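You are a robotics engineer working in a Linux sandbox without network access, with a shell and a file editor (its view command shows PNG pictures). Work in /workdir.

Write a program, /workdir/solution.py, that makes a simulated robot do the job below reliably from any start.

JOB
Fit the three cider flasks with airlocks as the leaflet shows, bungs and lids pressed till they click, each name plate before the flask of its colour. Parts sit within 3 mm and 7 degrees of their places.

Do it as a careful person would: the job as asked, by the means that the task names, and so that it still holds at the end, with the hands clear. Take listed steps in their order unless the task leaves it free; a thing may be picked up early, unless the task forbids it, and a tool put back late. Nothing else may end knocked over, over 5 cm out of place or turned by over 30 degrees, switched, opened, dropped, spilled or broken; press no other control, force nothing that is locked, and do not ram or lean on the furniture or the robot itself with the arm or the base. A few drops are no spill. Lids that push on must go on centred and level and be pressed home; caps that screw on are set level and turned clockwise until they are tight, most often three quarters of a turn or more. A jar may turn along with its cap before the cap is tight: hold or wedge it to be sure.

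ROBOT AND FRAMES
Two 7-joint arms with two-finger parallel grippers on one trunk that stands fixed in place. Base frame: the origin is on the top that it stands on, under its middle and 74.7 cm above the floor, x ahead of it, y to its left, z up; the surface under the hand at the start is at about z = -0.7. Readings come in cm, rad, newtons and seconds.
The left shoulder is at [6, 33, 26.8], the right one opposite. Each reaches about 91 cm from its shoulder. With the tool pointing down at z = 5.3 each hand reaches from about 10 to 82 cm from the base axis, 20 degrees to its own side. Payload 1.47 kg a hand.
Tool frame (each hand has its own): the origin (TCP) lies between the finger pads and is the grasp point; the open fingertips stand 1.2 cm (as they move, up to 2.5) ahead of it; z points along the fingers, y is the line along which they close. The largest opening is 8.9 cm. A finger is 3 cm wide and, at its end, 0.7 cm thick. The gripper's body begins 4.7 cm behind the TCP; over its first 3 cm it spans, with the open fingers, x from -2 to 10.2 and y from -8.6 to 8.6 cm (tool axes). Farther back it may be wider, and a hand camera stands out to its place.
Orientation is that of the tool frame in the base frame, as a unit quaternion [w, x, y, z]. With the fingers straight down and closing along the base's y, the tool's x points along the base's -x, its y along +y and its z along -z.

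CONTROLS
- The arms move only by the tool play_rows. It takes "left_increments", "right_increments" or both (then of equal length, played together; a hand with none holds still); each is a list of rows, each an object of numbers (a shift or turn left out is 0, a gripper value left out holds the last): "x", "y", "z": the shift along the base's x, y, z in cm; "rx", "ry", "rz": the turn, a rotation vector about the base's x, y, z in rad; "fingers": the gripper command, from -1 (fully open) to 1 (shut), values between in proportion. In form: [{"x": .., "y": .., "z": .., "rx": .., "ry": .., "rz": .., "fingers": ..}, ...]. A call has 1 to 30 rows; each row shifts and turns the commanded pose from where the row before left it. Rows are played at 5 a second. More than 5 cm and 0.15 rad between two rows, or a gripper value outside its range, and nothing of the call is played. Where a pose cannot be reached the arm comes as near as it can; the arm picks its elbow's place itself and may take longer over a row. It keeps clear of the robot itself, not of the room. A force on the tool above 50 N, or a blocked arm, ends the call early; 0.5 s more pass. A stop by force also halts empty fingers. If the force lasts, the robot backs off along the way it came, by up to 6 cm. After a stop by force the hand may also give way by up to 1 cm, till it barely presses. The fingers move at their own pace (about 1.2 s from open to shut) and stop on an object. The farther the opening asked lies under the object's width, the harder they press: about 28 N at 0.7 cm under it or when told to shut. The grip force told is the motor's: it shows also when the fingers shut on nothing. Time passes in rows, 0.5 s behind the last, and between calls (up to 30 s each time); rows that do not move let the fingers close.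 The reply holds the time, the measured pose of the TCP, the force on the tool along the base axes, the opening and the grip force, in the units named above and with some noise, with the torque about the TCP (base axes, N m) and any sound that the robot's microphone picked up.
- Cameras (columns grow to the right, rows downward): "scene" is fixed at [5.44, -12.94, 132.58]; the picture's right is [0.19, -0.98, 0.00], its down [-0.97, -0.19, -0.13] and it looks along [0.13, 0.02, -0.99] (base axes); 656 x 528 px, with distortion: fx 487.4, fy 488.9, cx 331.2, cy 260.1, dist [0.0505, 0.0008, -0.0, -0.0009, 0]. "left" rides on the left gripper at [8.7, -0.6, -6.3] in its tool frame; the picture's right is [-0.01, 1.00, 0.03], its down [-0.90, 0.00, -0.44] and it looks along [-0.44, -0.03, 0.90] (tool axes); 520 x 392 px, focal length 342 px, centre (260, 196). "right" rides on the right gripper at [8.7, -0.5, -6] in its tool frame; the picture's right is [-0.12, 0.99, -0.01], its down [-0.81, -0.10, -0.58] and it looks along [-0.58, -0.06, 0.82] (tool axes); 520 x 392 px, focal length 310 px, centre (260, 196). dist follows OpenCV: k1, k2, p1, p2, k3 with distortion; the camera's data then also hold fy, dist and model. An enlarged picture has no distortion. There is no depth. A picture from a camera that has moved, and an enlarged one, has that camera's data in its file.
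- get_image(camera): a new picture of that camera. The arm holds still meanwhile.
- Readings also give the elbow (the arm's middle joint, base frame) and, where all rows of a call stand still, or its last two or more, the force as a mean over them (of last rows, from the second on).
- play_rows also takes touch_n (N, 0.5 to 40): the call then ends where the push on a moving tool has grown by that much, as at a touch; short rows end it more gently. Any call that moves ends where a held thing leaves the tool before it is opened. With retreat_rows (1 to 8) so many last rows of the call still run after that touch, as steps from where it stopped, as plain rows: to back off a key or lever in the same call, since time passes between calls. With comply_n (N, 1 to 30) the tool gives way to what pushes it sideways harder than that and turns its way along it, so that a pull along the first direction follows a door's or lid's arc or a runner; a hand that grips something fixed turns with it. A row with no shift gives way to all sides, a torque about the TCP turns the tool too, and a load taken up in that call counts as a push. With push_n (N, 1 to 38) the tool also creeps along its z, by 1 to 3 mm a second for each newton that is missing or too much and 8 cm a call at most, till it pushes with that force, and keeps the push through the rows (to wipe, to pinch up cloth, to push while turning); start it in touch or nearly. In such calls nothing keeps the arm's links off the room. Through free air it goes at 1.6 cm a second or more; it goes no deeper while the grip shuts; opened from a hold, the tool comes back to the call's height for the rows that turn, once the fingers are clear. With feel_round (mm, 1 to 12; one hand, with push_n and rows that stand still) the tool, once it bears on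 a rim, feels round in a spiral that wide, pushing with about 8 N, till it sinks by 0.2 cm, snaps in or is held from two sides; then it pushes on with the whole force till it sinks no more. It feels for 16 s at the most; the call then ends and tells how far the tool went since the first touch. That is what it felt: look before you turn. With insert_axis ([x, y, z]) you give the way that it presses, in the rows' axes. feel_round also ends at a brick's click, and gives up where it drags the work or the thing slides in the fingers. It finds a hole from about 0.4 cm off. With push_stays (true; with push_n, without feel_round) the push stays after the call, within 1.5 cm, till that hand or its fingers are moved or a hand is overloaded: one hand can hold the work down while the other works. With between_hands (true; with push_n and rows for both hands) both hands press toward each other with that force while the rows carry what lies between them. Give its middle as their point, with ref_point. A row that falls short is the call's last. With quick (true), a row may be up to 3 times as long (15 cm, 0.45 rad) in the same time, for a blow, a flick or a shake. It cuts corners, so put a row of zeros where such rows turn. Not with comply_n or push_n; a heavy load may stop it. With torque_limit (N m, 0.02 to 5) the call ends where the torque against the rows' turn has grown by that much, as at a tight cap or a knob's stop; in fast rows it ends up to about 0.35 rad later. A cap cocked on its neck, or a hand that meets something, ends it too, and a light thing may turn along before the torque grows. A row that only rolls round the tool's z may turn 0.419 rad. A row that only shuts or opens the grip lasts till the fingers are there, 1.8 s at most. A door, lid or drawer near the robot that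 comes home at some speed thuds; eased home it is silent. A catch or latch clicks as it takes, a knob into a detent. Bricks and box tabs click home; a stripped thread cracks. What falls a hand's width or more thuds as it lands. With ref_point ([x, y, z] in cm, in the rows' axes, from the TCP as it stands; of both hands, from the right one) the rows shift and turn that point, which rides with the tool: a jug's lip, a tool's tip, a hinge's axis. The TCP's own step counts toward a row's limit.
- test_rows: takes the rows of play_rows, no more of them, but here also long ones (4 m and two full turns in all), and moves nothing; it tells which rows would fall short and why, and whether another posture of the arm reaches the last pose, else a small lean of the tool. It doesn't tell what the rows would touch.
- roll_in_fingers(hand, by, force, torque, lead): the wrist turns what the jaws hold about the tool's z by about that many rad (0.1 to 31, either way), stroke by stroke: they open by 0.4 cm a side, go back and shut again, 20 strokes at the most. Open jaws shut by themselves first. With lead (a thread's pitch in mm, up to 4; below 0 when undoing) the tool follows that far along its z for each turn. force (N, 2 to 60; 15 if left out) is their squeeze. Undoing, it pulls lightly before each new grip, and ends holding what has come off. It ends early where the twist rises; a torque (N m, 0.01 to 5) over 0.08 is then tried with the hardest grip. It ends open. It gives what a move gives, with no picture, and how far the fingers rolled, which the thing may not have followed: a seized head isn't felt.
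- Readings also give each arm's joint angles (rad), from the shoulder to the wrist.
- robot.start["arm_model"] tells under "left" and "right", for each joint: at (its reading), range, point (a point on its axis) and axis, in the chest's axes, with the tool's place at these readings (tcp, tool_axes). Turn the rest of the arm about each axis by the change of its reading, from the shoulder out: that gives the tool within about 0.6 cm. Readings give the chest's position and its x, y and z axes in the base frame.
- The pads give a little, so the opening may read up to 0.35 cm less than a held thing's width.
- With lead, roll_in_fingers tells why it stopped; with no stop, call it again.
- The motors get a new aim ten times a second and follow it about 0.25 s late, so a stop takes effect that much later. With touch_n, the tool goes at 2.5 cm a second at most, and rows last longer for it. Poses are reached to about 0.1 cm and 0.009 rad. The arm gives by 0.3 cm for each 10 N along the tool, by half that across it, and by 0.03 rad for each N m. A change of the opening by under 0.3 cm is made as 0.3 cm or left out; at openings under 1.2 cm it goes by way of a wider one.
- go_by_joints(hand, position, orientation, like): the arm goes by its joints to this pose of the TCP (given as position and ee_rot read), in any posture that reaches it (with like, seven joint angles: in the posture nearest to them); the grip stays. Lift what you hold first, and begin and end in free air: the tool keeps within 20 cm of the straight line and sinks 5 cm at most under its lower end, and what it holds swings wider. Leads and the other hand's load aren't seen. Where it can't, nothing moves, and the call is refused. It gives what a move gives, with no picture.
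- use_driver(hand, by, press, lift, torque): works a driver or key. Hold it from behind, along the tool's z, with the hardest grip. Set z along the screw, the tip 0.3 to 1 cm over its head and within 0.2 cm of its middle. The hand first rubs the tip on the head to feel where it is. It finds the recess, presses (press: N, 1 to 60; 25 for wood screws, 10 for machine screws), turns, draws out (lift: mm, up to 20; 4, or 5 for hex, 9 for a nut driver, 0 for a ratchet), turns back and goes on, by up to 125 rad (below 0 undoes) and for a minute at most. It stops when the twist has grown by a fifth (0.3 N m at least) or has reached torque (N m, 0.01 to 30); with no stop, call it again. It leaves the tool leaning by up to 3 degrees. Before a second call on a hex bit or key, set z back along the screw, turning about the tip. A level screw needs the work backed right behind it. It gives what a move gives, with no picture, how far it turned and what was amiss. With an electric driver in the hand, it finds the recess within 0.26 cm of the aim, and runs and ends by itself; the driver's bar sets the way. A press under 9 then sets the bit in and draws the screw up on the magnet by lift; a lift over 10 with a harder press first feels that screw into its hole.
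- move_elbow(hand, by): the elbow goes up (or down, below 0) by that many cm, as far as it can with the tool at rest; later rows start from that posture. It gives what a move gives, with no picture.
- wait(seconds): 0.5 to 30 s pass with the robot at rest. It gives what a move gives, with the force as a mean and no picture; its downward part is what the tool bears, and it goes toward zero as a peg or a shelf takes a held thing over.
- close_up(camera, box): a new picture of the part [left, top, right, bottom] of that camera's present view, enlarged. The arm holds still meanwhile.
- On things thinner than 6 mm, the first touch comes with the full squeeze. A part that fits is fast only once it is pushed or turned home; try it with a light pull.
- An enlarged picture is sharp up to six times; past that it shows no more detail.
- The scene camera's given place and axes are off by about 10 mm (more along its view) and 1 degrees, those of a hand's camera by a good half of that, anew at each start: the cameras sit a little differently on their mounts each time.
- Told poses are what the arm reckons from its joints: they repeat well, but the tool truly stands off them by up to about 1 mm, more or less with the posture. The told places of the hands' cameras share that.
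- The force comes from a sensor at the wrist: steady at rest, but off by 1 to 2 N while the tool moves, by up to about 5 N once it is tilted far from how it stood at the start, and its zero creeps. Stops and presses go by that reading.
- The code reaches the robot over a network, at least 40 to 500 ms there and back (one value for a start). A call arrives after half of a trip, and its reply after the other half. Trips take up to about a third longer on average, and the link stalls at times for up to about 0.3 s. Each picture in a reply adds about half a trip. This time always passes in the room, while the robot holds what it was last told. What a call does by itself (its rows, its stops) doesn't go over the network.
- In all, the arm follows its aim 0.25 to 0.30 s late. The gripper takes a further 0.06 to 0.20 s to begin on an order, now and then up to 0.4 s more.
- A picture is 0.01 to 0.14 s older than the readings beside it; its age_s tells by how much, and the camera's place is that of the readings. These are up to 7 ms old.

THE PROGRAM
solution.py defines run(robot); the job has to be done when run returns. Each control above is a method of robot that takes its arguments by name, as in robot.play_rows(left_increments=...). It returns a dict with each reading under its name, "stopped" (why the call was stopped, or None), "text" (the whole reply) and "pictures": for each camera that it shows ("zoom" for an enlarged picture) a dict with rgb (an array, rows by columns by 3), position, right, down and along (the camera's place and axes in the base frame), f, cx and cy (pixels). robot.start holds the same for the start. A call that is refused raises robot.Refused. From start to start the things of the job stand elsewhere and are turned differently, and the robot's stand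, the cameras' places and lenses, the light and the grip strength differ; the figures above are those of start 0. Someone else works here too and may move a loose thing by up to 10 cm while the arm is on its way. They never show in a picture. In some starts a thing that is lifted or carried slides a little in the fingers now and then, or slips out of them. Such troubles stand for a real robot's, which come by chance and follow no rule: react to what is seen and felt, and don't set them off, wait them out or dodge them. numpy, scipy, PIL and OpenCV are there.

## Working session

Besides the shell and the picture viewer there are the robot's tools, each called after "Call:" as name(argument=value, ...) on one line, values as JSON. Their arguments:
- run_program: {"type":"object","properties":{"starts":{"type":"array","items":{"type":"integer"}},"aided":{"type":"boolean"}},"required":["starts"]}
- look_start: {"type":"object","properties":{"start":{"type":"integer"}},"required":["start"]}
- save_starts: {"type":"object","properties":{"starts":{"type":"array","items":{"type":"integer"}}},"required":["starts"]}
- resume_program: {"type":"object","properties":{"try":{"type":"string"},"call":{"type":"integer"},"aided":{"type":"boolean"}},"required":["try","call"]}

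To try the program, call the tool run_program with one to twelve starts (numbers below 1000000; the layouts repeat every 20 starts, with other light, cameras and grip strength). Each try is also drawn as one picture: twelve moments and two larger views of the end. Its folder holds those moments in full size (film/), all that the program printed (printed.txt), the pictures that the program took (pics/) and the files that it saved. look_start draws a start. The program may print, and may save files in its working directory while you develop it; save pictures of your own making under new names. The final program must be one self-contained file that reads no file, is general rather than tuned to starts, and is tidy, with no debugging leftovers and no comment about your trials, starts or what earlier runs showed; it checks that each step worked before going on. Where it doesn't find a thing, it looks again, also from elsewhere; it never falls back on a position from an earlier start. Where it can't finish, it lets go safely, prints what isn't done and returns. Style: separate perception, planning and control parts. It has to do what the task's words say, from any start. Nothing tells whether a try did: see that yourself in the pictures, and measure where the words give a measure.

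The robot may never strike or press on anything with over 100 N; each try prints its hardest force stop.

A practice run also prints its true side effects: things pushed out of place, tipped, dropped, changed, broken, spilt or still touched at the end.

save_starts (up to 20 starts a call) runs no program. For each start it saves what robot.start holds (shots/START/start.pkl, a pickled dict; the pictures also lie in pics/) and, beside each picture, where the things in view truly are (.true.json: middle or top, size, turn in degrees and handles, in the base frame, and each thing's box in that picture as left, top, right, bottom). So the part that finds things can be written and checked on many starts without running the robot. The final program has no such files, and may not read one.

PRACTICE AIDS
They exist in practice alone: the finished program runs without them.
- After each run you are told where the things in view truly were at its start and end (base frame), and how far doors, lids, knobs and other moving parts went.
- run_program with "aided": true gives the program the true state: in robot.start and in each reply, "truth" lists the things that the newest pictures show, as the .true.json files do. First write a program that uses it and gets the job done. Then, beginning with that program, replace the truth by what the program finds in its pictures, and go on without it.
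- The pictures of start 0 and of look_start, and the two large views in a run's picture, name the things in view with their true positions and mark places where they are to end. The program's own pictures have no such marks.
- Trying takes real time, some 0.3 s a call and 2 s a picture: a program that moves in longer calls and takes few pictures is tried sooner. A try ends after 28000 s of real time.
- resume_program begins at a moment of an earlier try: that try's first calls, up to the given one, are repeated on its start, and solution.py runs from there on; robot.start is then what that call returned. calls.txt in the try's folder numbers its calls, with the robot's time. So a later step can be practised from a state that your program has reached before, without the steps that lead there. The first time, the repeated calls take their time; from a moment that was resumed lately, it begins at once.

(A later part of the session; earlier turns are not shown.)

```bash
cd /workdir && cat src/00_head.py src/10_models.py src/15_robot.py
```

```text
"""Fits three cider flasks with their name plates and airlocks.

The file has five parts: geometry, models of the things and of the robot, perception,
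planning and control. Lengths are in cm, angles in rad, forces in N, and poses are
4 x 4 matrices in the base frame unless said otherwise.
"""
import itertools
from dataclasses import dataclass, field, replace
from functools import cached_property

import cv2
import numpy as np
from scipy.spatial.transform import Rotation

# ======================================================================================
# Geometry
# ======================================================================================

X, Y, Z = np.eye(3)
inverse = np.linalg.inv


def length(vectors):
    return np.sqrt(np.einsum("...i,...i", vectors, vectors))


def unit(vectors):
    return vectors / np.maximum(length(vectors), 1e-9)[..., None]


def wrapped(angles):
    return (angles + np.pi) % (2 * np.pi) - np.pi


def full_circle(count):
    return np.arange(count) * 2 * np.pi / count


def level_direction(angles):
    return np.stack([np.cos(angles), np.sin(angles), np.zeros_like(angles)], axis=-1)


def shifted(offset):
    """The translation by an offset, or by each of many."""
    offset = np.asarray(offset, float)
    pose = np.tile(np.eye(4), offset.shape[:-1] + (1, 1))
    pose[..., :3, 3] = offset
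    return pose


def turned(axis, angle=1.0):
    """The rotation about an axis by an angle, or by each of many."""
    vector = np.asarray(axis, float) * np.asarray(angle, float)[..., None]
    pose = np.tile(np.eye(4), vector.shape[:-1] + (1, 1))
    if vector.size:
        matrices = Rotation.from_rotvec(vector.reshape(-1, 3)).as_matrix()
        pose[..., :3, :3] = matrices.reshape(vector.shape + (3,))
    return pose


def from_axes(axes, position):
    """The pose whose x, y and z axes are given."""
    return shifted(position) @ turned(Rotation.from_matrix(np.transpose(axes)).as_rotvec())


def carried(pose, points):
    """Points given in the frame of a pose, or of each of many, seen from outside it."""
    points = np.asarray(points, float)
    offset = pose[..., :3, 3] if points.ndim == 1 else pose[..., None, :3, 3]
    return points @ np.swapaxes(pose[..., :3, :3], -1, -2) + offset


def difference(start, goal):
    """The shift and the rotation vector that lead from one pose to another."""
    turn = Rotation.from_matrix(goal[:3, :3] @ start[:3, :3].T).as_rotvec()
    return goal[:3, 3] - start[:3, 3], turn


def nudged(pose, shift, turn):
    """A pose shifted, and turned about its own origin."""
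    origin = pose[:3, 3]
    return shifted(origin + shift) @ turned(turn) @ shifted(-origin) @ pose


def straight_line(start, goal, stride, swing=0.1):
    """Evenly spaced poses from just after start up to goal."""
    shift, turn = difference(start, goal)
    count = int(np.ceil(max(length(shift) / stride, length(turn) / swing, 1e-6)))
    shares = np.arange(1, count + 1)[:, None] / count
    return list(nudged(start, shares * shift, shares * turn))


# ======================================================================================
# Models: the things of the job, at their nominal size
# ======================================================================================


def line(start, end, spacing=1.0):
    """Samples of a straight edge, each a point and a tangent."""
    start, end = np.asarray(start, float), np.asarray(end, float)
    count = int(np.clip(round(length(end - start) / spacing), 1, 24))
    points = start + (np.arange(count)[:, None] + 0.5) / count * (end - start)
    return np.hstack([points, np.tile(unit(end - start), (count, 1))])


def circle(diameter, z, x=0.0, y=0.0, spacing=0.4):
    angles = full_circle(int(np.clip(round(np.pi * diameter / spacing), 8, 36)))
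    points = level_direction(angles) * diameter / 2 + (x, y, z)
    return np.hstack([points, level_direction(angles + np.pi / 2)])


def rectangle(xs, ys, z, spacing=1.0):
    corners = [(xs[i], ys[j], z) for i, j in ((0, 0), (1, 0), (1, 1), (0, 1), (0, 0))]
    return np.vstack([line(a, b, spacing) for a, b in zip(corners, corners[1:])])


def carried_edges(pose, edges):
    return np.hstack([carried(pose, edges[:, :3]), edges[:, 3:] @ pose[:3, :3].T])


def covered_aside(body, eye, edges, gaps):
    """For each gap and edge, whether the eye sees the body at that distance on both sides of the edge."""
    rays = edges[:, :3] - eye
    aside = np.multiply.outer(np.outer(gaps, (-1, 1)), unit(np.cross(edges[:, 3:], rays)))
    probes = eye + 5 * (rays + aside).reshape(-1, 3)
    return body.hides(eye, probes, 0.0).reshape(len(gaps), 2, -1).all(axis=1)


@dataclass(eq=False)
class Solid:
    """A box, or a drum along its own z; its outline is sampled if it has a spacing."""

    frame: np.ndarray
    half: np.ndarray
    is_round: bool
    spacing: float

    @cached_property
    def inward(self):
        return inverse(self.frame)

    @cached_property
    def corners(self):
        if self.is_round:
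            ring = level_direction(full_circle(16))
            signs = np.vstack([ring - Z, ring + Z])
        else:
            signs = np.array(list(itertools.product((-1, 1), repeat=3)))
        return carried(self.frame, signs * self.half)

    @cached_property
    def creases(self):
        x, y, z = self.half
        if self.is_round:
            return [circle(2 * x, level, spacing=self.spacing) for level in (-z, z)]
        faces = [rectangle((-x, x), (-y, y), level, self.spacing) for level in (-z, z)]
        return faces + [line((a, b, -z), (a, b, z), self.spacing) for a in (-x, x) for b in (-y, y)]

    def outline(self, eye):
        """The creases, and for a drum the two flanks, that bound the solid as an eye sees it."""
        edges = list(self.creases)
        if self.is_round:
            x, y, _ = carried(self.inward, eye)
            radius, _, z = self.half
            aside = np.arccos(radius / max(np.hypot(x, y), radius))
            for foot in radius * level_direction(np.arctan2(y, x) + np.array([-aside, aside])):
                edges.append(line(foot - z * Z, foot + z * Z, self.spacing))
        edges = carried_edges(self.frame, np.vstack(edges))
        return edges[~covered_aside(self, eye, edges, [0.005])[0]]

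    def distance(self, points):
        local = carried(self.inward, points)
        beyond = np.abs(local) - self.half
        if self.is_round:
            beyond = beyond[:, 1:]
            beyond[:, 0] = length(local[:, :2]) - self.half[0]
        return length(np.maximum(beyond, 0)) + np.minimum(beyond.max(axis=1), 0)

    def hides(self, eye, points, grown):
        """Whether the solid, grown by a margin, lies between an eye and each point."""
        eye = carried(self.inward, eye)
        rays = carried(self.inward, points) - eye + 1e-9
        half = self.half + grown
        first, second = (-half - eye) / rays, (half - eye) / rays
        enter, leave = np.minimum(first, second), np.maximum(first, second)
        if self.is_round:
            square = length(rays[:, :2]) ** 2
            nearest = -(rays[:, :2] @ eye[:2]) / square
            chord = nearest ** 2 - (eye[:2] @ eye[:2] - half[0] ** 2) / square
            chord = np.sign(chord) * np.sqrt(np.abs(chord))
            enter[:, 0], leave[:, 0] = nearest - chord, nearest + chord
        return np.maximum(enter.max(axis=1), 0) < np.minimum(leave.min(axis=1), 1)


def box(xs, ys, zs, spacing=0.0, frame=np.eye(4)):
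    limits = np.array([xs, ys, zs], float)
    return Solid(frame @ shifted(limits.mean(axis=1)), np.ptp(limits, axis=1) / 2, False, spacing)


def drum(diameter, zs, x=0.0, y=0.0, spacing=0.0):
    half = np.array([diameter, diameter, zs[1] - zs[0]]) / 2
    return Solid(shifted((x, y, np.mean(zs))), half, True, spacing)


def around(middle, size):
    return middle - size / 2, middle + size / 2


@dataclass(eq=False)
class Shape:
    """A union of solids with marks, which are further edges on its surface."""

    name: str
    solids: list
    marks: list = field(default_factory=list)

    @cached_property
    def corners(self):
        return np.vstack([solid.corners for solid in self.solids])

    @cached_property
    def middle(self):
        return (self.corners.min(axis=0) + self.corners.max(axis=0)) / 2

    @cached_property
    def radius(self):
        return length(self.corners - self.middle).max()

    def hides(self, eye, points, grown):
        return np.any([solid.hides(eye, points, grown) for solid in self.solids], axis=0)

    def edges(self, eye, gap):
        """The outlines and marks that an eye sees, but for those that run less than a gap inside the silhouette."""
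        edges = np.vstack([solid.outline(eye) for solid in self.solids if solid.spacing] + self.marks)
        edges = edges[~self.hides(eye, edges[:, :3], -0.01)]
        inside, well_inside = covered_aside(self, eye, edges, [0.005, gap])
        return edges[~inside | well_inside]


@dataclass(eq=False)
class Thing:
    """A shape at a pose and a size."""

    shape: Shape
    pose: np.ndarray
    scale: float = 1.0

    @property
    def middle(self):
        return self.to_world(self.shape.middle)

    @property
    def radius(self):
        return self.shape.radius * self.scale

    @property
    def corners(self):
        return self.to_world(self.shape.corners)

    def to_world(self, points):
        return carried(self.pose, np.multiply(points, self.scale))

    def to_local(self, points):
        return (points - self.pose[:3, 3]) @ self.pose[:3, :3] / self.scale

    def distance(self, points):
        local = self.to_local(points)
        return self.scale * np.min([solid.distance(local) for solid in self.shape.solids], axis=0)

    def hides(self, eye, points, grown=0.0):
        return self.shape.hides(self.to_local(eye), self.to_local(points), grown)

    def edges(self, eye, gap=0.3):
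        edges = self.shape.edges(self.to_local(eye), gap)
        return self.to_world(edges[:, :3]), edges[:, 3:] @ self.pose[:3, :3].T


# The rack's origin is on the table under its middle; y points to its back.
FLASK_XS = (-12.5, 0.0, 12.5)
FLASK_Y = 2.85
FLASK_WIDTH = 10.2
SLOT_Y = -6.98
BOARD_TOP = 1.6
YOKE_TOP = 15.1
NECK_TOP = 17.7
LABEL_HEIGHT = 5.0

RACK = Shape(
    "rack",
    [box(around(0, 40.0), around(0, 17.5), (0, BOARD_TOP), 1.2),
     box(around(0, 40.0), around(FLASK_Y, 6.0), (14.25, YOKE_TOP), 1.0)]
    + [drum(1.3, (BOARD_TOP, 15.6), x, FLASK_Y) for x in (-19.0, 19.0)]
    + [drum(width, zs, x, FLASK_Y) for x in FLASK_XS for width, zs in (
        (FLASK_WIDTH, (BOARD_TOP, 10.0)), (9.2, (10.0, 11.5)), (7.2, (11.5, 13.0)), (4.3, (13.0, NECK_TOP)))]
    + [box(around(x, 2.3), around(y, 2.3), (0, 0.3)) for x in (-21.15, 21.15) for y in (-2.75, 4.15)],
    [rectangle(around(x, 4.9), around(SLOT_Y, 0.9), BOARD_TOP, 0.4) for x in FLASK_XS]
    + [circle(4.3, NECK_TOP, x, FLASK_Y, 1.0) for x in FLASK_XS])

BLOCK = Shape("slotted block", [box(around(0, 21.88), around(0, 5.2), (0, 1.62), 1.0)])
REST = Shape("airlock rest", [box(around(0, 18.87), around(0, 5.63), (0, 2.8), 1.0)],
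             [circle(1.2, 2.8, x) for x in (-6.6, 0.0, 6.6)])
LEAFLET = Shape("leaflet", [box(around(0, 43.0), (0, 0.2), (0, 31.1), 2.0, turned(X, -0.507)),
                            box(around(0, 40.0), (8.0, 19.7), (0, 13.0)),
                            box(around(0, 40.0), (14.0, 17.0), (0, 24.0))])
ARM_FOOT = Shape("foot of an arm", [box((-9.4, 8.1), around(0, 13.0), (0, 0.6)), drum(12.8, (0, 3.0)),
                                    box((-11.0, 0), around(0, 5.0), (0, 8.0))])

# The rack is screwed to a bench that stands against a wall; both have their origin under the rack's middle.
BENCH = Shape("bench", [box(around(0, 140.0), (-38.2, 49.8), (-0.1, 0), 3.0)])
WALL = Shape("wall", [box(around(0, 600), (48.8, 150), (-100, 200))])


@dataclass(eq=False, kw_only=True)
class Kind(Shape):
    """A kind of part. Its origin is in the middle of its foot."""

    seat: tuple  # y and z of its place in the rack
    depth: float  # how far it goes into, or over, what takes it
    grips: tuple  # for each way to hold it: spin of the fingers, width, and how low they may reach
    is_round: bool = True
    clicks: bool = False
    let_go: float = 0.0  # how far above its place the fingers have to leave it

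    @cached_property
    def height(self):
        return self.corners[:, 2].max()


# A plate's name faces its -y.
PLATES = {colour: Kind(f"{colour} name plate", [box(around(0, 4.81), around(0, 0.8), (0, 4.62), 0.3)],
                       seat=(SLOT_Y, 0.6), depth=1.0, is_round=False,
                       grips=tuple((spin, width, 2.9) for spin, width in zip(full_circle(4), (0.8, 4.81) * 2)))
          for colour in ("red", "yellow", "green")}
BUNG = Kind("bung",
            [drum(3.95, (1.38, 3.0), spacing=0.35), drum(2.93, (0.55, 1.38), spacing=0.35),
             drum(2.6, (0, 0.55), spacing=0.35)],
            [circle(1.3, 3.0), circle(1.3, 0.0), circle(3.95, 3.0, spacing=0.7)],
            seat=(FLASK_Y, 16.32), depth=1.38, grips=((0, 3.95, 1.75),), clicks=True)
CUP = Kind("cup",
           [drum(4.03, (2.5, 7.35), spacing=0.35), drum(0.92, (0, 2.5), spacing=0.35), drum(0.95, (7.35, 7.8))],
           [circle(3.7, 7.35), circle(0.6, 7.8)],
           seat=(FLASK_Y, 16.82), depth=2.5, grips=((0, 4.03, 4.3),))
BELL = Kind("bell", [drum(2.45, (0, 3.58), spacing=0.25)], [circle(2.15, 0.0), circle(2.45, 3.58, spacing=0.6)],
            seat=(FLASK_Y, 21.25), depth=3.37, grips=((0, 2.45, 2.5),), let_go=0.8)
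LID = Kind("lid", [drum(4.85, (0, 1.16), spacing=0.4), drum(3.92, (1.16, 2.45), spacing=0.4)],
           [circle(4.4, 0.0), circle(3.92, 2.45, spacing=0.7)],
           seat=(FLASK_Y, 23.2), depth=0.97, grips=((0, 3.92, 1.35),), clicks=True)


# ======================================================================================
# Models: the robot
# ======================================================================================

FULL_OPENING = 8.88
PAD_WIDTH = 3.1


def beads(start, end, radius, count):
    """A row of spheres, each a centre and a radius."""
    return np.column_stack([np.linspace(start, end, count), np.full(count, radius)])


# The links of the right arm, pointing straight up, from its shoulder; each with the joint before it.
# The left arm is its mirror image.
LINKS = (
    (0, beads((0, 0, -23), (0, 0, 0), 5.4, 7)),
    (1, beads((0, 6.5, 0), (0, 7.5, 9), 5.0, 3)),
    (1, beads((0, 4.5, 12), (0, 0, 18), 5.0, 3)),
    (2, beads((0.5, 0, 23), (5.25, 1, 29.3), 4.9, 3)),
    (3, beads((5.25, -3, 29.3), (5.25, -7, 29.3), 4.9, 2)),
    (3, beads((1, -7, 32), (-2.5, -2, 41), 4.9, 3)),
    (4, beads((-2.5, 0, 45), (-2.5, 0, 49), 4.5, 2)),
    (4, beads((-2.5, -4, 54), (-2.5, -6, 63.5), 4.0, 3)),
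    (5, beads((-2.5, -2, 63.5), (-2.5, 1, 63.5), 4.4, 2)),
    (5, beads((-10.1, 0, 62), (-10.1, 0, 71), 4.4, 4)),
)
MAST = np.vstack([beads((0, 0, 1), (0, 0, 4), 5.4, 2), beads((3.5, 0, 11), (-7, 0, 11), 3.6, 4),
                  beads((-2, 0, 14), (-14, 0, 72), 3.0, 16), beads((-14, 0, 80), (-14, 0, 80), 8.5, 1)])


def finger_swing(opening):
    """The angle of the parallel links that carry a finger."""
    return np.arcsin((opening / 2 - 0.9) / 5.5)


def fingertip(opening):
    """How far the fingertips stand ahead of the TCP."""
    return 5.5 * np.cos(finger_swing(opening)) - 3.0


def finger_shape(opening):
    """The two fingers in the tool frame."""
    half, tip = opening / 2, fingertip(opening)
    solids = []
    for side in (-1, 1):
        solids.append(box(around(0, PAD_WIDTH), (side * half, side * (half + 0.7)), (tip - 4.6, tip)))
        solids.append(box(around(0, 1.8), (side * (half + 0.1), side * (half + 1.35)), (tip - 5.4, tip - 0.9)))
    return Shape("fingers", solids)


def hand_spheres(opening, mount):
    """Spheres that cover the gripper and its camera, in the tool frame."""
    half, tip, swing = opening / 2, fingertip(opening), finger_swing(opening) + 0.5
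    knuckle = np.array([0, 3.5 + 4.7 * np.sin(swing), 4.7 * np.cos(swing) - 9.1])
    side = np.vstack(
        [beads((x, half + 0.35, tip - 0.35), (x, half + 0.35, tip - 4.2), 0.37, 5) for x in (-1.2, 1.2)]
        + [beads((0, half + 0.35, tip - 0.35), (0, half + 0.35, tip - 0.35), 0.37, 1),
           beads((0, half + 0.7, tip - 1.5), (0, half + 0.7, tip - 3.5), 0.7, 3),
           beads((0, half + 1.1, tip - 4.6), (0, half + 2.6, tip - 6.1), 0.9, 2),
           beads(knuckle, (0, 3.5, -9.1), 0.8, 4),
           beads((0, 2.6, -7.2), (0, 2.6, -9.5), 2.6, 2)])
    lens = carried(mount, (0, 0, -2.3))
    return np.vstack([side, side * (1, -1, 1, 1),
                      beads((0, 0, -7.0), (0, 0, -7.0), 2.5, 1),
                      beads((0, 0, -11.5), (0, 0, -17), 4.2, 3),
                      beads((-3.7, 0, -9.5), (-3.7, 0, -10.3), 2.1, 2),
                      beads(lens, lens, 2.5, 1),
                      beads((4.5, 0, -11.7), (7.5, 0, -9.8), 0.9, 3)])


def carried_spheres(pose, spheres):
    centres = carried(pose, spheres[:, :3])
    return np.concatenate([centres, np.broadcast_to(spheres[:, 3:], centres.shape[:-1] + (1,))], axis=-1)


def camera_pose(picture):
    return from_axes([picture["right"], picture["down"], picture["along"]], picture["position"])


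class Arm:
    """The kinematics of an arm, its camera's mount and its latest readings."""

    def __init__(self, side, start):
        self.side = side
        self.read(start)
        model, chest = start["arm_model"][side], np.array(start["chest position"])
        self.lowest, self.highest = np.transpose(model["range"])
        undone, axes, pivots = np.eye(4), [], []
        for point, axis, angle in zip(model["point"], model["axis"], model["at"]):
            pivots.append(carried(undone, chest + point))
            axes.append(unit(undone[:3, :3] @ axis))
            undone = shifted(pivots[-1]) @ turned(axes[-1], -angle) @ shifted(-pivots[-1]) @ undone
        self.axes, self.pivots, self.shoulder = np.array(axes), np.array(pivots), pivots[0]
        self.senses = np.sign(self.axes.sum(axis=1))
        self.upright_tool = undone @ from_axes(model["tool_axes"], chest + model["tcp"])
        self.twists = np.zeros((7, 4, 4))
        self.twists[:, :3, :3] = np.cross(np.eye(3), self.axes[:, None])
        self.twists[:, :3, 3] = np.cross(self.pivots, self.axes)
        self.mount = inverse(self.tool) @ camera_pose(start["pictures"][side])
        self.mount_error = np.eye(4)
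        self.shunned = []  # postures that the arm has failed to take

    def read(self, reply):
        w, x, y, z = reply[f"{self.side}_ee_rot"]
        turn = Rotation.from_quat([x, y, z, w]).as_rotvec()
        self.tool = shifted(reply[f"{self.side}_position"]) @ turned(turn)
        self.posture = np.array(reply[f"{self.side}_joint angles"])
        self.opening = float(np.clip(reply[f"{self.side}_gripper_width"], 0, FULL_OPENING))
        self.force = np.array(reply[f"{self.side}_force"])

    def frames(self, postures):
        """How each link is displaced from where it is when the arm points straight up."""
        angles = np.asarray(postures)[..., None, None]
        frames = np.eye(4) + np.sin(angles) * self.twists + (1 - np.cos(angles)) * (self.twists @ self.twists)
        for joint in range(1, 7):
            frames[..., joint, :, :] = frames[..., joint - 1, :, :] @ frames[..., joint, :, :]
        return frames

    def tool_at(self, postures):
        return self.frames(postures)[..., 6, :, :] @ self.upright_tool

    def link_spheres(self, postures):
        frames = self.frames(postures) @ shifted(self.shoulder)
        mirror = (1, self.senses[0], 1, 1)
        return np.concatenate([carried_spheres(frames[..., joint, :, :], row * mirror) for joint, row in LINKS], -2)

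    def spheres(self, posture):
        hand = carried_spheres(self.tool_at(posture), hand_spheres(self.opening, self.mount))
        return np.vstack([self.link_spheres(posture), hand])

    def slack(self, postures):
        """How far the joint nearest to the end of its range is from it."""
        return np.minimum(postures - self.lowest, self.highest - postures).min(axis=-1)

    def follow(self, posture, poses):
        """The postures of least joint motion along tool poses, or None if one is out of reach."""
        postures = []
        for pose in poses:
            for _ in range(8):
                frames = self.frames(posture)
                tool = frames[6] @ self.upright_tool
                shift, turn = difference(tool, pose)
                error = np.concatenate([shift / 30, turn])
                if length(error) < 2e-3:
                    break
                axes = np.einsum("jab,jb->ja", frames[:, :3, :3], self.axes)
                pivots = np.einsum("jab,jb->ja", frames[:, :3, :3], self.pivots) + frames[:, :3, 3]
                rates = np.hstack([np.cross(axes, tool[:3, 3] - pivots) / 30, axes])
                step = rates @ np.linalg.solve(rates.T @ rates + 1e-3 * np.eye(6), error)
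                posture = posture + step / max(1.0, np.abs(step).max() / 0.15)
            else:
                return None
            postures.append(posture)
        return np.array(postures)

    def solve(self, poses, swivels=24):
        """Postures that reach tool poses, each with the index of its pose.

        The last joint is sampled; the other six then follow in closed form.
        """
        upper, fore = self.pivots[3] - self.shoulder, self.pivots[4] - self.pivots[3]
        hands = np.asarray(poses) @ inverse(self.upright_tool)
        x, y, _ = (carried(inverse(hands), self.shoulder) - self.pivots[6]).T
        index, swivel, wrist_side, shoulder_side = (
            grid.ravel() for grid in np.meshgrid(np.arange(len(hands)), full_circle(swivels), (-1, 1), (-1, 1)))
        q7 = swivel - np.arctan2(y, x)[index]
        wrists = hands[index] @ shifted(self.pivots[6]) @ turned(Z, -q7) @ shifted(-self.pivots[6])
        span = carried(wrists, self.pivots[4]) - self.shoulder
        bend = (length(span) ** 2 - upper @ upper - fore @ fore) / (2 * length(upper) * length(fore))
        q4 = np.arctan2(upper[0], upper[2]) - np.arctan2(fore[0], fore[2]) + np.arccos(np.clip(bend, -1, 1))
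        in_forearm = carried(turned(Y, -q4), upper) + fore
        x, y, z = np.einsum("nba,nb->an", wrists[:, :3, :3], span)
        lean = in_forearm[:, 2] / np.hypot(x, z)
        q6 = wrist_side * np.arccos(np.clip(lean, -1, 1)) - np.arctan2(x, z)
        q5 = np.arctan2(0, in_forearm[:, 0]) - np.arctan2(y, x * np.cos(q6) + z * np.sin(q6))
        rest = wrists @ turned(Y, -q6) @ turned(Z, -q5) @ turned(Y, -q4)
        q1 = np.arctan2(shoulder_side * rest[:, 1, 2], shoulder_side * rest[:, 0, 2])
        q2 = shoulder_side * np.arccos(np.clip(rest[:, 2, 2], -1, 1))
        q3 = np.arctan2(shoulder_side * rest[:, 2, 1], -shoulder_side * rest[:, 2, 0])
        postures = wrapped(np.column_stack([q1, q2, q3, q4, q5, q6, q7]) * self.senses)
        valid = (np.abs(bend) < 1) & (np.abs(lean) < 1) & (self.slack(postures) > 0)
        return postures[valid], index[valid]
```

```bash
cd /workdir && cat src/20_perception.py src/25_finding.py
```

```text
# ======================================================================================
# Perception: pictures, and fitting the edges of a model to them
# ======================================================================================

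EDGE_CONTRAST = 0.08  # the relative change of colour at which an edge counts half
EDGE_NOISE = 1.5  # px


def ramp(values, zero, one):
    return np.clip((values - zero) / (one - zero), 0, 1)


def sampled(image, pixels):
    """An image's values at a two-dimensional array of pixel positions."""
    return cv2.remap(image, pixels.astype(np.float32), None, cv2.INTER_LINEAR, borderMode=cv2.BORDER_REPLICATE)


def tints_of(rgb):
    """Redness, yellowness and brightness on a logarithmic scale, along the last axis."""
    red, green, blue = np.moveaxis(np.log(rgb + np.float32(8)), -1, 0)
    return np.stack([red - green, green - blue, (red + green + blue) / 3], axis=-1)


class View:
    """A picture from a hand's camera, with the robot as it stood at that moment."""

    def __init__(self, picture, arm, robot_spheres):
        self.rgb = np.asarray(picture["rgb"], np.float32)
        self.size = self.rgb.shape[1::-1]
        self.focal, self.centre = picture["f"], np.array([picture["cx"], picture["cy"]]) - 0.5
        self.arm, self.told_pose = arm, camera_pose(picture)
        self.tool = self.told_pose @ inverse(arm.mount)
        self.fingers = Thing(finger_shape(arm.opening), self.tool)
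        self.robot_distance = np.full(self.rgb.shape[:2], np.inf, np.float32)
        distances = length(robot_spheres[:, :3] - self.eye) - robot_spheres[:, 3]
        for index in np.argsort(-distances):
            *centre, radius = robot_spheres[index]
            self.paint(self.robot_distance, centre + (radius + 0.7) * BALL, distances[index])

    @property
    def pose(self):
        return self.told_pose @ self.arm.mount_error

    @property
    def eye(self):
        return self.pose[:3, 3]

    def project(self, points):
        pose = self.pose
        local = (points - pose[:3, 3]) @ pose[:3, :3]
        return self.centre + self.focal * local[..., :2] / np.maximum(local[..., 2:], 0.5)

    def paint(self, image, corners, value):
        if ((corners - self.eye) @ self.pose[:3, 2]).max() > 2:
            cv2.fillConvexPoly(image, cv2.convexHull(np.int32(self.project(corners) * 8)), value, shift=3)

    def silhouette(self, things, grown=0):
        mask = np.zeros(self.rgb.shape[:2], np.uint8)
        for thing in things:
            for solid in thing.shape.solids:
                self.paint(mask, thing.to_world(solid.corners), 1)
        return cv2.dilate(mask, np.ones((2 * grown + 1,) * 2, np.uint8)) > 0

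    def uncovered(self, things):
        """The pixels that show neither the robot nor any of the things."""
        return np.isinf(self.robot_distance) & ~self.silhouette([self.fingers], 6) & ~self.silhouette(things, 2)

    def shows(self, points, screens=()):
        """Whether each point is in the picture, and behind neither an arm nor one of the screens."""
        eye, pixels = self.eye, self.project(points)
        shown = np.all((pixels > 3) & (pixels < np.subtract(self.size, 4)), axis=1)
        columns, rows = pixels[shown].round().astype(int).T
        shown[shown] = self.robot_distance[rows, columns] > length(points[shown] - eye)
        rays = unit(points - eye)
        for screen in screens:
            near = shown & (length(np.cross(rays, screen.middle - eye)) < screen.radius + 0.2)
            if near.any():
                shown[near] = ~screen.hides(eye, points[near], 0.1)
        return shown

    @property
    def tints(self):
        return tints_of(cv2.GaussianBlur(self.rgb, (0, 0), 0.8))

    def seen_from_above(self, image, frame, cells, pitch):
        """An image of this view laid out on a grid in the xy plane of a frame; rows run along y."""
        lens = np.array([[self.focal, 0, self.centre[0]], [0, self.focal, self.centre[1]], [0, 0, 1]])
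        to_pixels = lens @ (inverse(self.pose) @ frame)[:3, [0, 1, 3]] * (pitch, pitch, 1)
        return cv2.warpPerspective(np.float32(image), to_pixels, cells, flags=cv2.INTER_LINEAR | cv2.WARP_INVERSE_MAP)


BALL = unit(np.array([step for step in itertools.product((-1, 0, 1), repeat=3) if any(step)], float))


def freedom(shifts=(), turns=(), growth=0.0):
    """The ways in which a thing may be off: rows of shift, turn and growth, each as large as is usual."""
    rows = [[*shift, 0, 0, 0, 0] for shift in shifts] + [[0, 0, 0, *turn, 0] for turn in turns]
    rows = np.array(rows + [[0, 0, 0, 0, 0, 0, growth]])
    return rows[rows.any(axis=1)]


def sliding(shift, turn=0.0, rise=0.0, growth=0.0):
    """The freedom of a thing that stands on something level."""
    return freedom([shift * X, shift * Y, rise * Z], [turn * Z], growth)


def varied(thing, change):
    middle = thing.middle
    pose = shifted(middle + change[:3]) @ turned(change[3:6]) @ shifted(-middle) @ thing.pose
    return replace(thing, pose=pose, scale=thing.scale * np.exp(change[6]))


class Trace:
    """The edges of a thing that a view shows, and the picture's edges across each of them."""

    def __init__(self, thing, view, screens, reach):
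        points, tangents = thing.edges(view.eye, 4 * length(thing.middle - view.eye) / view.focal)
        screens = [screen for screen in (*screens, view.fingers) if screen.shape is not thing.shape
                   or length(screen.middle - thing.middle) > 0.5 * thing.radius]
        shown = view.shows(points, screens)
        self.share_shown = shown.sum() / max(len(shown), 1)
        points, tangents = points[shown], tangents[shown]
        pixels = view.project(points)
        along = unit(view.project(points + 0.01 * tangents) - pixels)
        across = along[:, ::-1] * (1, -1)
        rates = np.einsum("nij,nj->ni", view.project(points[:, None] + 0.01 * np.eye(3)) - pixels[:, None], across) / 0.01
        growth = np.einsum("ni,ni->n", points - thing.pose[:3, 3], rates)
        self.thing_rates = np.column_stack([rates, np.cross(points - thing.middle, rates), growth])
        axes = view.pose[:3, :3]
        self.camera_rates = -np.hstack([rates @ axes, np.cross(points - view.eye, rates) @ axes])
        self.strengths = self.offsets = np.zeros((0, 2 * reach + 1), np.float32)
        if len(points):
            self.find_edges(view.rgb, pixels, along, across, reach)

    def find_edges(self, rgb, pixels, along, across, reach):
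        steps = np.arange(-reach - 2, reach + 3)
        lines = pixels[:, None] + steps[:, None] * across[:, None]
        before, on, after = (sampled(rgb, lines + side * along[:, None]) for side in (-1, 0, 1))
        colours = (before + on + after) / 3
        slopes = length(colours[:, 2:] - colours[:, :-2])
        left, middle, right = slopes[:, :-2], slopes[:, 1:-1], slopes[:, 2:]
        peaks = (middle > left) & (middle >= right)
        contrast = np.maximum(middle - length(after - before)[:, 2:-2], 0) / (length(colours[:, 2:-2]) + 40)
        self.strengths = peaks * contrast / (contrast + EDGE_CONTRAST)
        self.offsets = steps[2:-2] + peaks * (right - left) / np.maximum(2 * (2 * middle - left - right), 1e-6)

    def matches(self, width, change=np.zeros(7)):
        """For each sample, the offset and the merit of the best edge within about width px of where a change puts it."""
        expected = (self.thing_rates @ change)[:, None]
        merits = self.strengths * np.exp(-0.5 * ((self.offsets - expected) / width) ** 2)
        best = np.arange(len(merits)), merits.argmax(axis=1)
        return self.offsets[best], merits[best]


def best_change(thing, views, screens, free, finest):
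    """The change of a thing that puts most of its edges on edges of the pictures."""
    zoom = max(view.focal / length(thing.middle - view.eye) for view in views)
    sway = zoom * (length(free[:, :3]) + 0.6 * thing.radius * length(free[:, 3:])).max()
    reach = int(np.clip(3 * sway, 5, 90))
    traces = [Trace(thing, view, screens, reach) for view in views]
    strengths = np.vstack([trace.strengths for trace in traces])
    if len(strengths) < 8:
        return np.zeros(7)
    rates = np.float32(np.vstack([trace.thing_rates for trace in traces]) @ free.T)
    stride = 1 + len(rates) // 300
    strengths, rates = np.pad(strengths[::stride], ((0, 0), (1, 1))), rates[::stride]
    chance, count = np.random.default_rng(0), 20 * len(free) ** 2
    guesses, spread = np.zeros((1, len(free))), 1.3
    for _ in range(5):
        fresh = np.resize(guesses, (count, len(free))) + spread * chance.normal(size=(count, len(free)))
        guesses, spread = np.vstack([guesses, fresh]), spread * 0.5
        width = max(finest, 0.4 * sway * spread)
        evidence = cv2.dilate(strengths, np.ones((1, 2 * int(0.7 * width) + 1), np.uint8))
        evidence = cv2.GaussianBlur(evidence, (2 * int(2 * width) + 1, 1), 0.7 * width)
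        evidence[:, [0, -1]] = 0
        columns = np.clip(np.float32(guesses) @ rates.T + reach + 1.5, 0, 2 * reach + 2).astype(np.int32)
        scores = evidence[np.arange(len(rates)), columns].mean(axis=1) * (1 - 0.01 * length(guesses) ** 2)
        guesses = guesses[np.argsort(-scores)[:count // 16]]
    return guesses[0] @ free


def settle(thing, views, screens, free, widths=(2.5, 1.5, 1.2)):
    """Draws a thing that is nearly right onto the edges of the pictures, by least squares."""
    for width in widths:
        traces = [Trace(thing, view, screens, int(3 * width)) for view in views]
        offsets, merits = np.hstack([trace.matches(width) for trace in traces])
        rates = np.vstack([trace.thing_rates for trace in traces]) @ free.T
        weighted = rates.T * merits / EDGE_NOISE ** 2
        thing = varied(thing, np.linalg.solve(weighted @ rates + np.eye(len(free)), weighted @ offsets) @ free)
    return thing


def fit(thing, views, screens, free, blur=1.0):
    """Searches for a thing within its freedom; with more blur, the views may disagree more."""
    rough = varied(thing, best_change(thing, views, screens, free, blur))
    return settle(rough, views, screens, free, np.multiply((2.5, 1.5, 1.2), blur))


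def support(thing, views, screens, width=1.2):
    """How well the pictures show the thing's edges where it is thought to be, from 0 to 1."""
    merits = np.concatenate([Trace(thing, view, screens, int(3 * width)).matches(width)[1] for view in views])
    return merits.sum() / (len(merits) + 10)


def share_shown(thing, views, screens):
    """How many whole sights of a thing the views add up to."""
    return sum(Trace(thing, view, screens, 1).share_shown for view in views)


def calibrate(landmark, views, screens):
    """Corrects the cameras' mounts so that all views agree on a standing landmark, and returns it."""
    arms = list({view.arm: None for view in views})
    usual, free = np.array([0.5, 0.5, 0.5, 0.01, 0.01, 0.01]), sliding(1.2, 0.05, 0.4, 0.04)
    for leeway, width in ((1.2, 3), (0.8, 3), (0.5, 2), (0, 4), (0, 2), (0, 1.5), (0, 1.2)):
        errors = [np.concatenate(difference(np.eye(4), arm.mount_error)) / usual for arm in arms]
        pull = -np.concatenate([*errors, np.zeros(len(free))])
        normal = np.eye(len(pull))
        for view in views:
            loose = sliding(leeway, 0.02 * leeway, leeway)
            change = best_change(landmark, [view], screens, loose, 2.0) if leeway else np.zeros(7)
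            trace = Trace(landmark, view, screens, int(3 * width + 40 * leeway))
            offsets, merits = trace.matches(width, change)
            rates = np.hstack([trace.camera_rates * usual, trace.thing_rates @ free.T])
            columns = np.r_[6 * arms.index(view.arm) + np.arange(6), -len(free):0]
            weighted = rates.T * merits / EDGE_NOISE ** 2
            normal[np.ix_(columns, columns)] += weighted @ rates
            pull[columns] += weighted @ offsets
        steps = np.linalg.solve(normal, pull)
        for arm, step in zip(arms, steps[:-len(free)].reshape(-1, 6) * usual):
            arm.mount_error = arm.mount_error @ shifted(step[:3]) @ turned(step[3:])
        landmark = varied(landmark, steps[-len(free):] @ free)
    return landmark


# ======================================================================================
# Perception: finding the things on the table
# ======================================================================================

MAP_CORNER = np.array([-40.0, -120.0, 0.0])
MAP_SIZE = np.array([170, 240])


@dataclass
class World:
    """What is known of the bench and the things on it."""

    rack: Thing = None
    fixtures: list = field(default_factory=list)
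    loose: list = field(default_factory=list)
    fitted: dict = field(default_factory=dict)

    @property
    def table(self):
        return self.rack.pose[2, 3] if self.rack else -0.5

    @property
    def bench(self):
        return Thing(BENCH, self.rack.pose)

    def things(self, but=()):
        known = [self.rack, *self.fixtures, *self.loose, *self.fitted.values()]
        return [thing for thing in known if thing and thing not in but]

    def seat(self, kind, flask):
        """A part of a kind as it is to end up at a flask."""
        return replace(self.rack, shape=kind,
                       pose=self.rack.pose @ shifted(self.rack.scale * np.array([FLASK_XS[flask], *kind.seat])))


def mean_of_views(layers, weights):
    """A weighted mean that fades where no view has any weight."""
    return sum(layer * weight for layer, weight in zip(layers, weights)) / (sum(weights) + np.float32(1))


def peaks_of(scores, count, apart):
    """Rows and columns of the highest cells that have no higher one near them."""
    tops = np.argwhere((scores >= cv2.dilate(scores, np.ones((apart, apart), np.uint8))) & (scores > 0))
    return tops[np.argsort(-scores[tuple(tops.T)])[:count]]


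def edge_map(views, masks, height):
    """The edges that the views agree on at a height, as the cosine and sine of twice their direction."""
    frame, fine, layers, weights = shifted(MAP_CORNER + (-0.25, -0.25, height)), tuple(2 * MAP_SIZE), [], []
    for view, mask in zip(views, masks):
        plan = view.seen_from_above(cv2.GaussianBlur(view.rgb, (0, 0), 1.0), frame, fine, 0.5)
        dx, dy = (cv2.Sobel(plan, -1, *order) / (4 * length(plan) + 160)[..., None] for order in ((1, 0), (0, 1)))
        doubled = np.stack([(dy * dy - dx * dx).sum(axis=2), -2 * (dx * dy).sum(axis=2)], axis=-1)
        doubled /= (length(doubled) + (2 * EDGE_CONTRAST) ** 2)[..., None]
        weight = cv2.erode(view.seen_from_above(mask, frame, fine, 0.5), np.ones((5, 5), np.uint8))
        layers.append(cv2.resize(doubled, tuple(MAP_SIZE), interpolation=cv2.INTER_AREA))
        weights.append(cv2.resize(weight, tuple(MAP_SIZE), interpolation=cv2.INTER_AREA)[..., None])
    edges = mean_of_views(layers, weights)
    return cv2.GaussianBlur(edges, (0, 0), 0.9) - cv2.GaussianBlur(edges, (0, 0), 3.0)


def outline_matches(model, views, screens, count):
    """Copies of a thing that stands at the origin, put where its level edges agree best with the views."""
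    points, tangents = model.edges(model.middle + (0, -20, 300))
    level = np.abs(tangents[:, 2]) < 0.1
    edges = np.hstack([points, tangents])[level]
    masks, tiers = [view.uncovered(screens) for view in views], np.round(edges[:, 2] / 1.2)
    maps = {tier: edge_map(views, masks, edges[tiers == tier, 2].mean()) for tier in np.unique(tiers)}
    half, spins, scores = int(length(points[:, :2]).max()) + 2, turned(Z, full_circle(72)), []
    for spin in spins:
        x, y, _, dx, dy, _ = carried_edges(spin, edges).T
        cells = np.round([y, x]).astype(int) + half
        scores.append(np.zeros(MAP_SIZE[::-1], np.float32))
        for (tier, agreed), (channel, wanted) in itertools.product(maps.items(), enumerate([dx * dx - dy * dy, 2 * dx * dy])):
            kernel = np.zeros((2 * half + 1,) * 2, np.float32)
            np.add.at(kernel, tuple(cells), wanted * (tiers == tier))
            scores[-1] += cv2.filter2D(agreed[..., channel], -1, kernel, borderType=cv2.BORDER_CONSTANT)
    best_spins = np.argmax(scores, axis=0)
    return [replace(model, pose=shifted(MAP_CORNER + (column, row, 0)) @ spins[best_spins[row, column]] @ model.pose)
            for row, column in peaks_of(np.max(scores, axis=0), count, 7)]


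def best_fit(guesses, views, screens, free, blur):
    """The guess that fits the views best, and its support."""
    fits = [fit(guess, views, screens, free, blur) for guess in guesses]
    return max(((thing, support(thing, views, screens, 1.2 * blur)) for thing in fits),
               key=lambda pair: pair[1], default=(None, 0.0))


def find_rack(views, arms):
    """The rack, with the cameras calibrated on it, or None. Its bench is the top that the arms stand on."""
    for arm in arms:
        arm.mount_error = np.eye(4)
    feet = np.array([arm.shoulder * (1, 1, 0) for arm in arms])
    guesses = [guess for guess in outline_matches(resting(RACK, 1.0, np.eye(4), -0.5), views, (), 80)
               if Thing(BENCH, guess.pose).distance(feet).max() < 1.5]
    rack, _ = best_fit(guesses[:8], views, (), sliding(1.2, 0.05, 0.3, 0.04), 2.5)
    rack = rack and calibrate(rack, views, ())
    return rack if rack and support(rack, views, ()) > 0.5 and share_shown(rack, views, ()) > 0.8 else None


def resting(shape, scale, attitude, table):
    """A thing that lies on the table in an attitude, with its middle over the origin."""
    thing = Thing(shape, attitude, scale)
    return replace(thing, pose=shifted((*-thing.middle[:2], table - thing.corners[:, 2].min())) @ attitude)
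```

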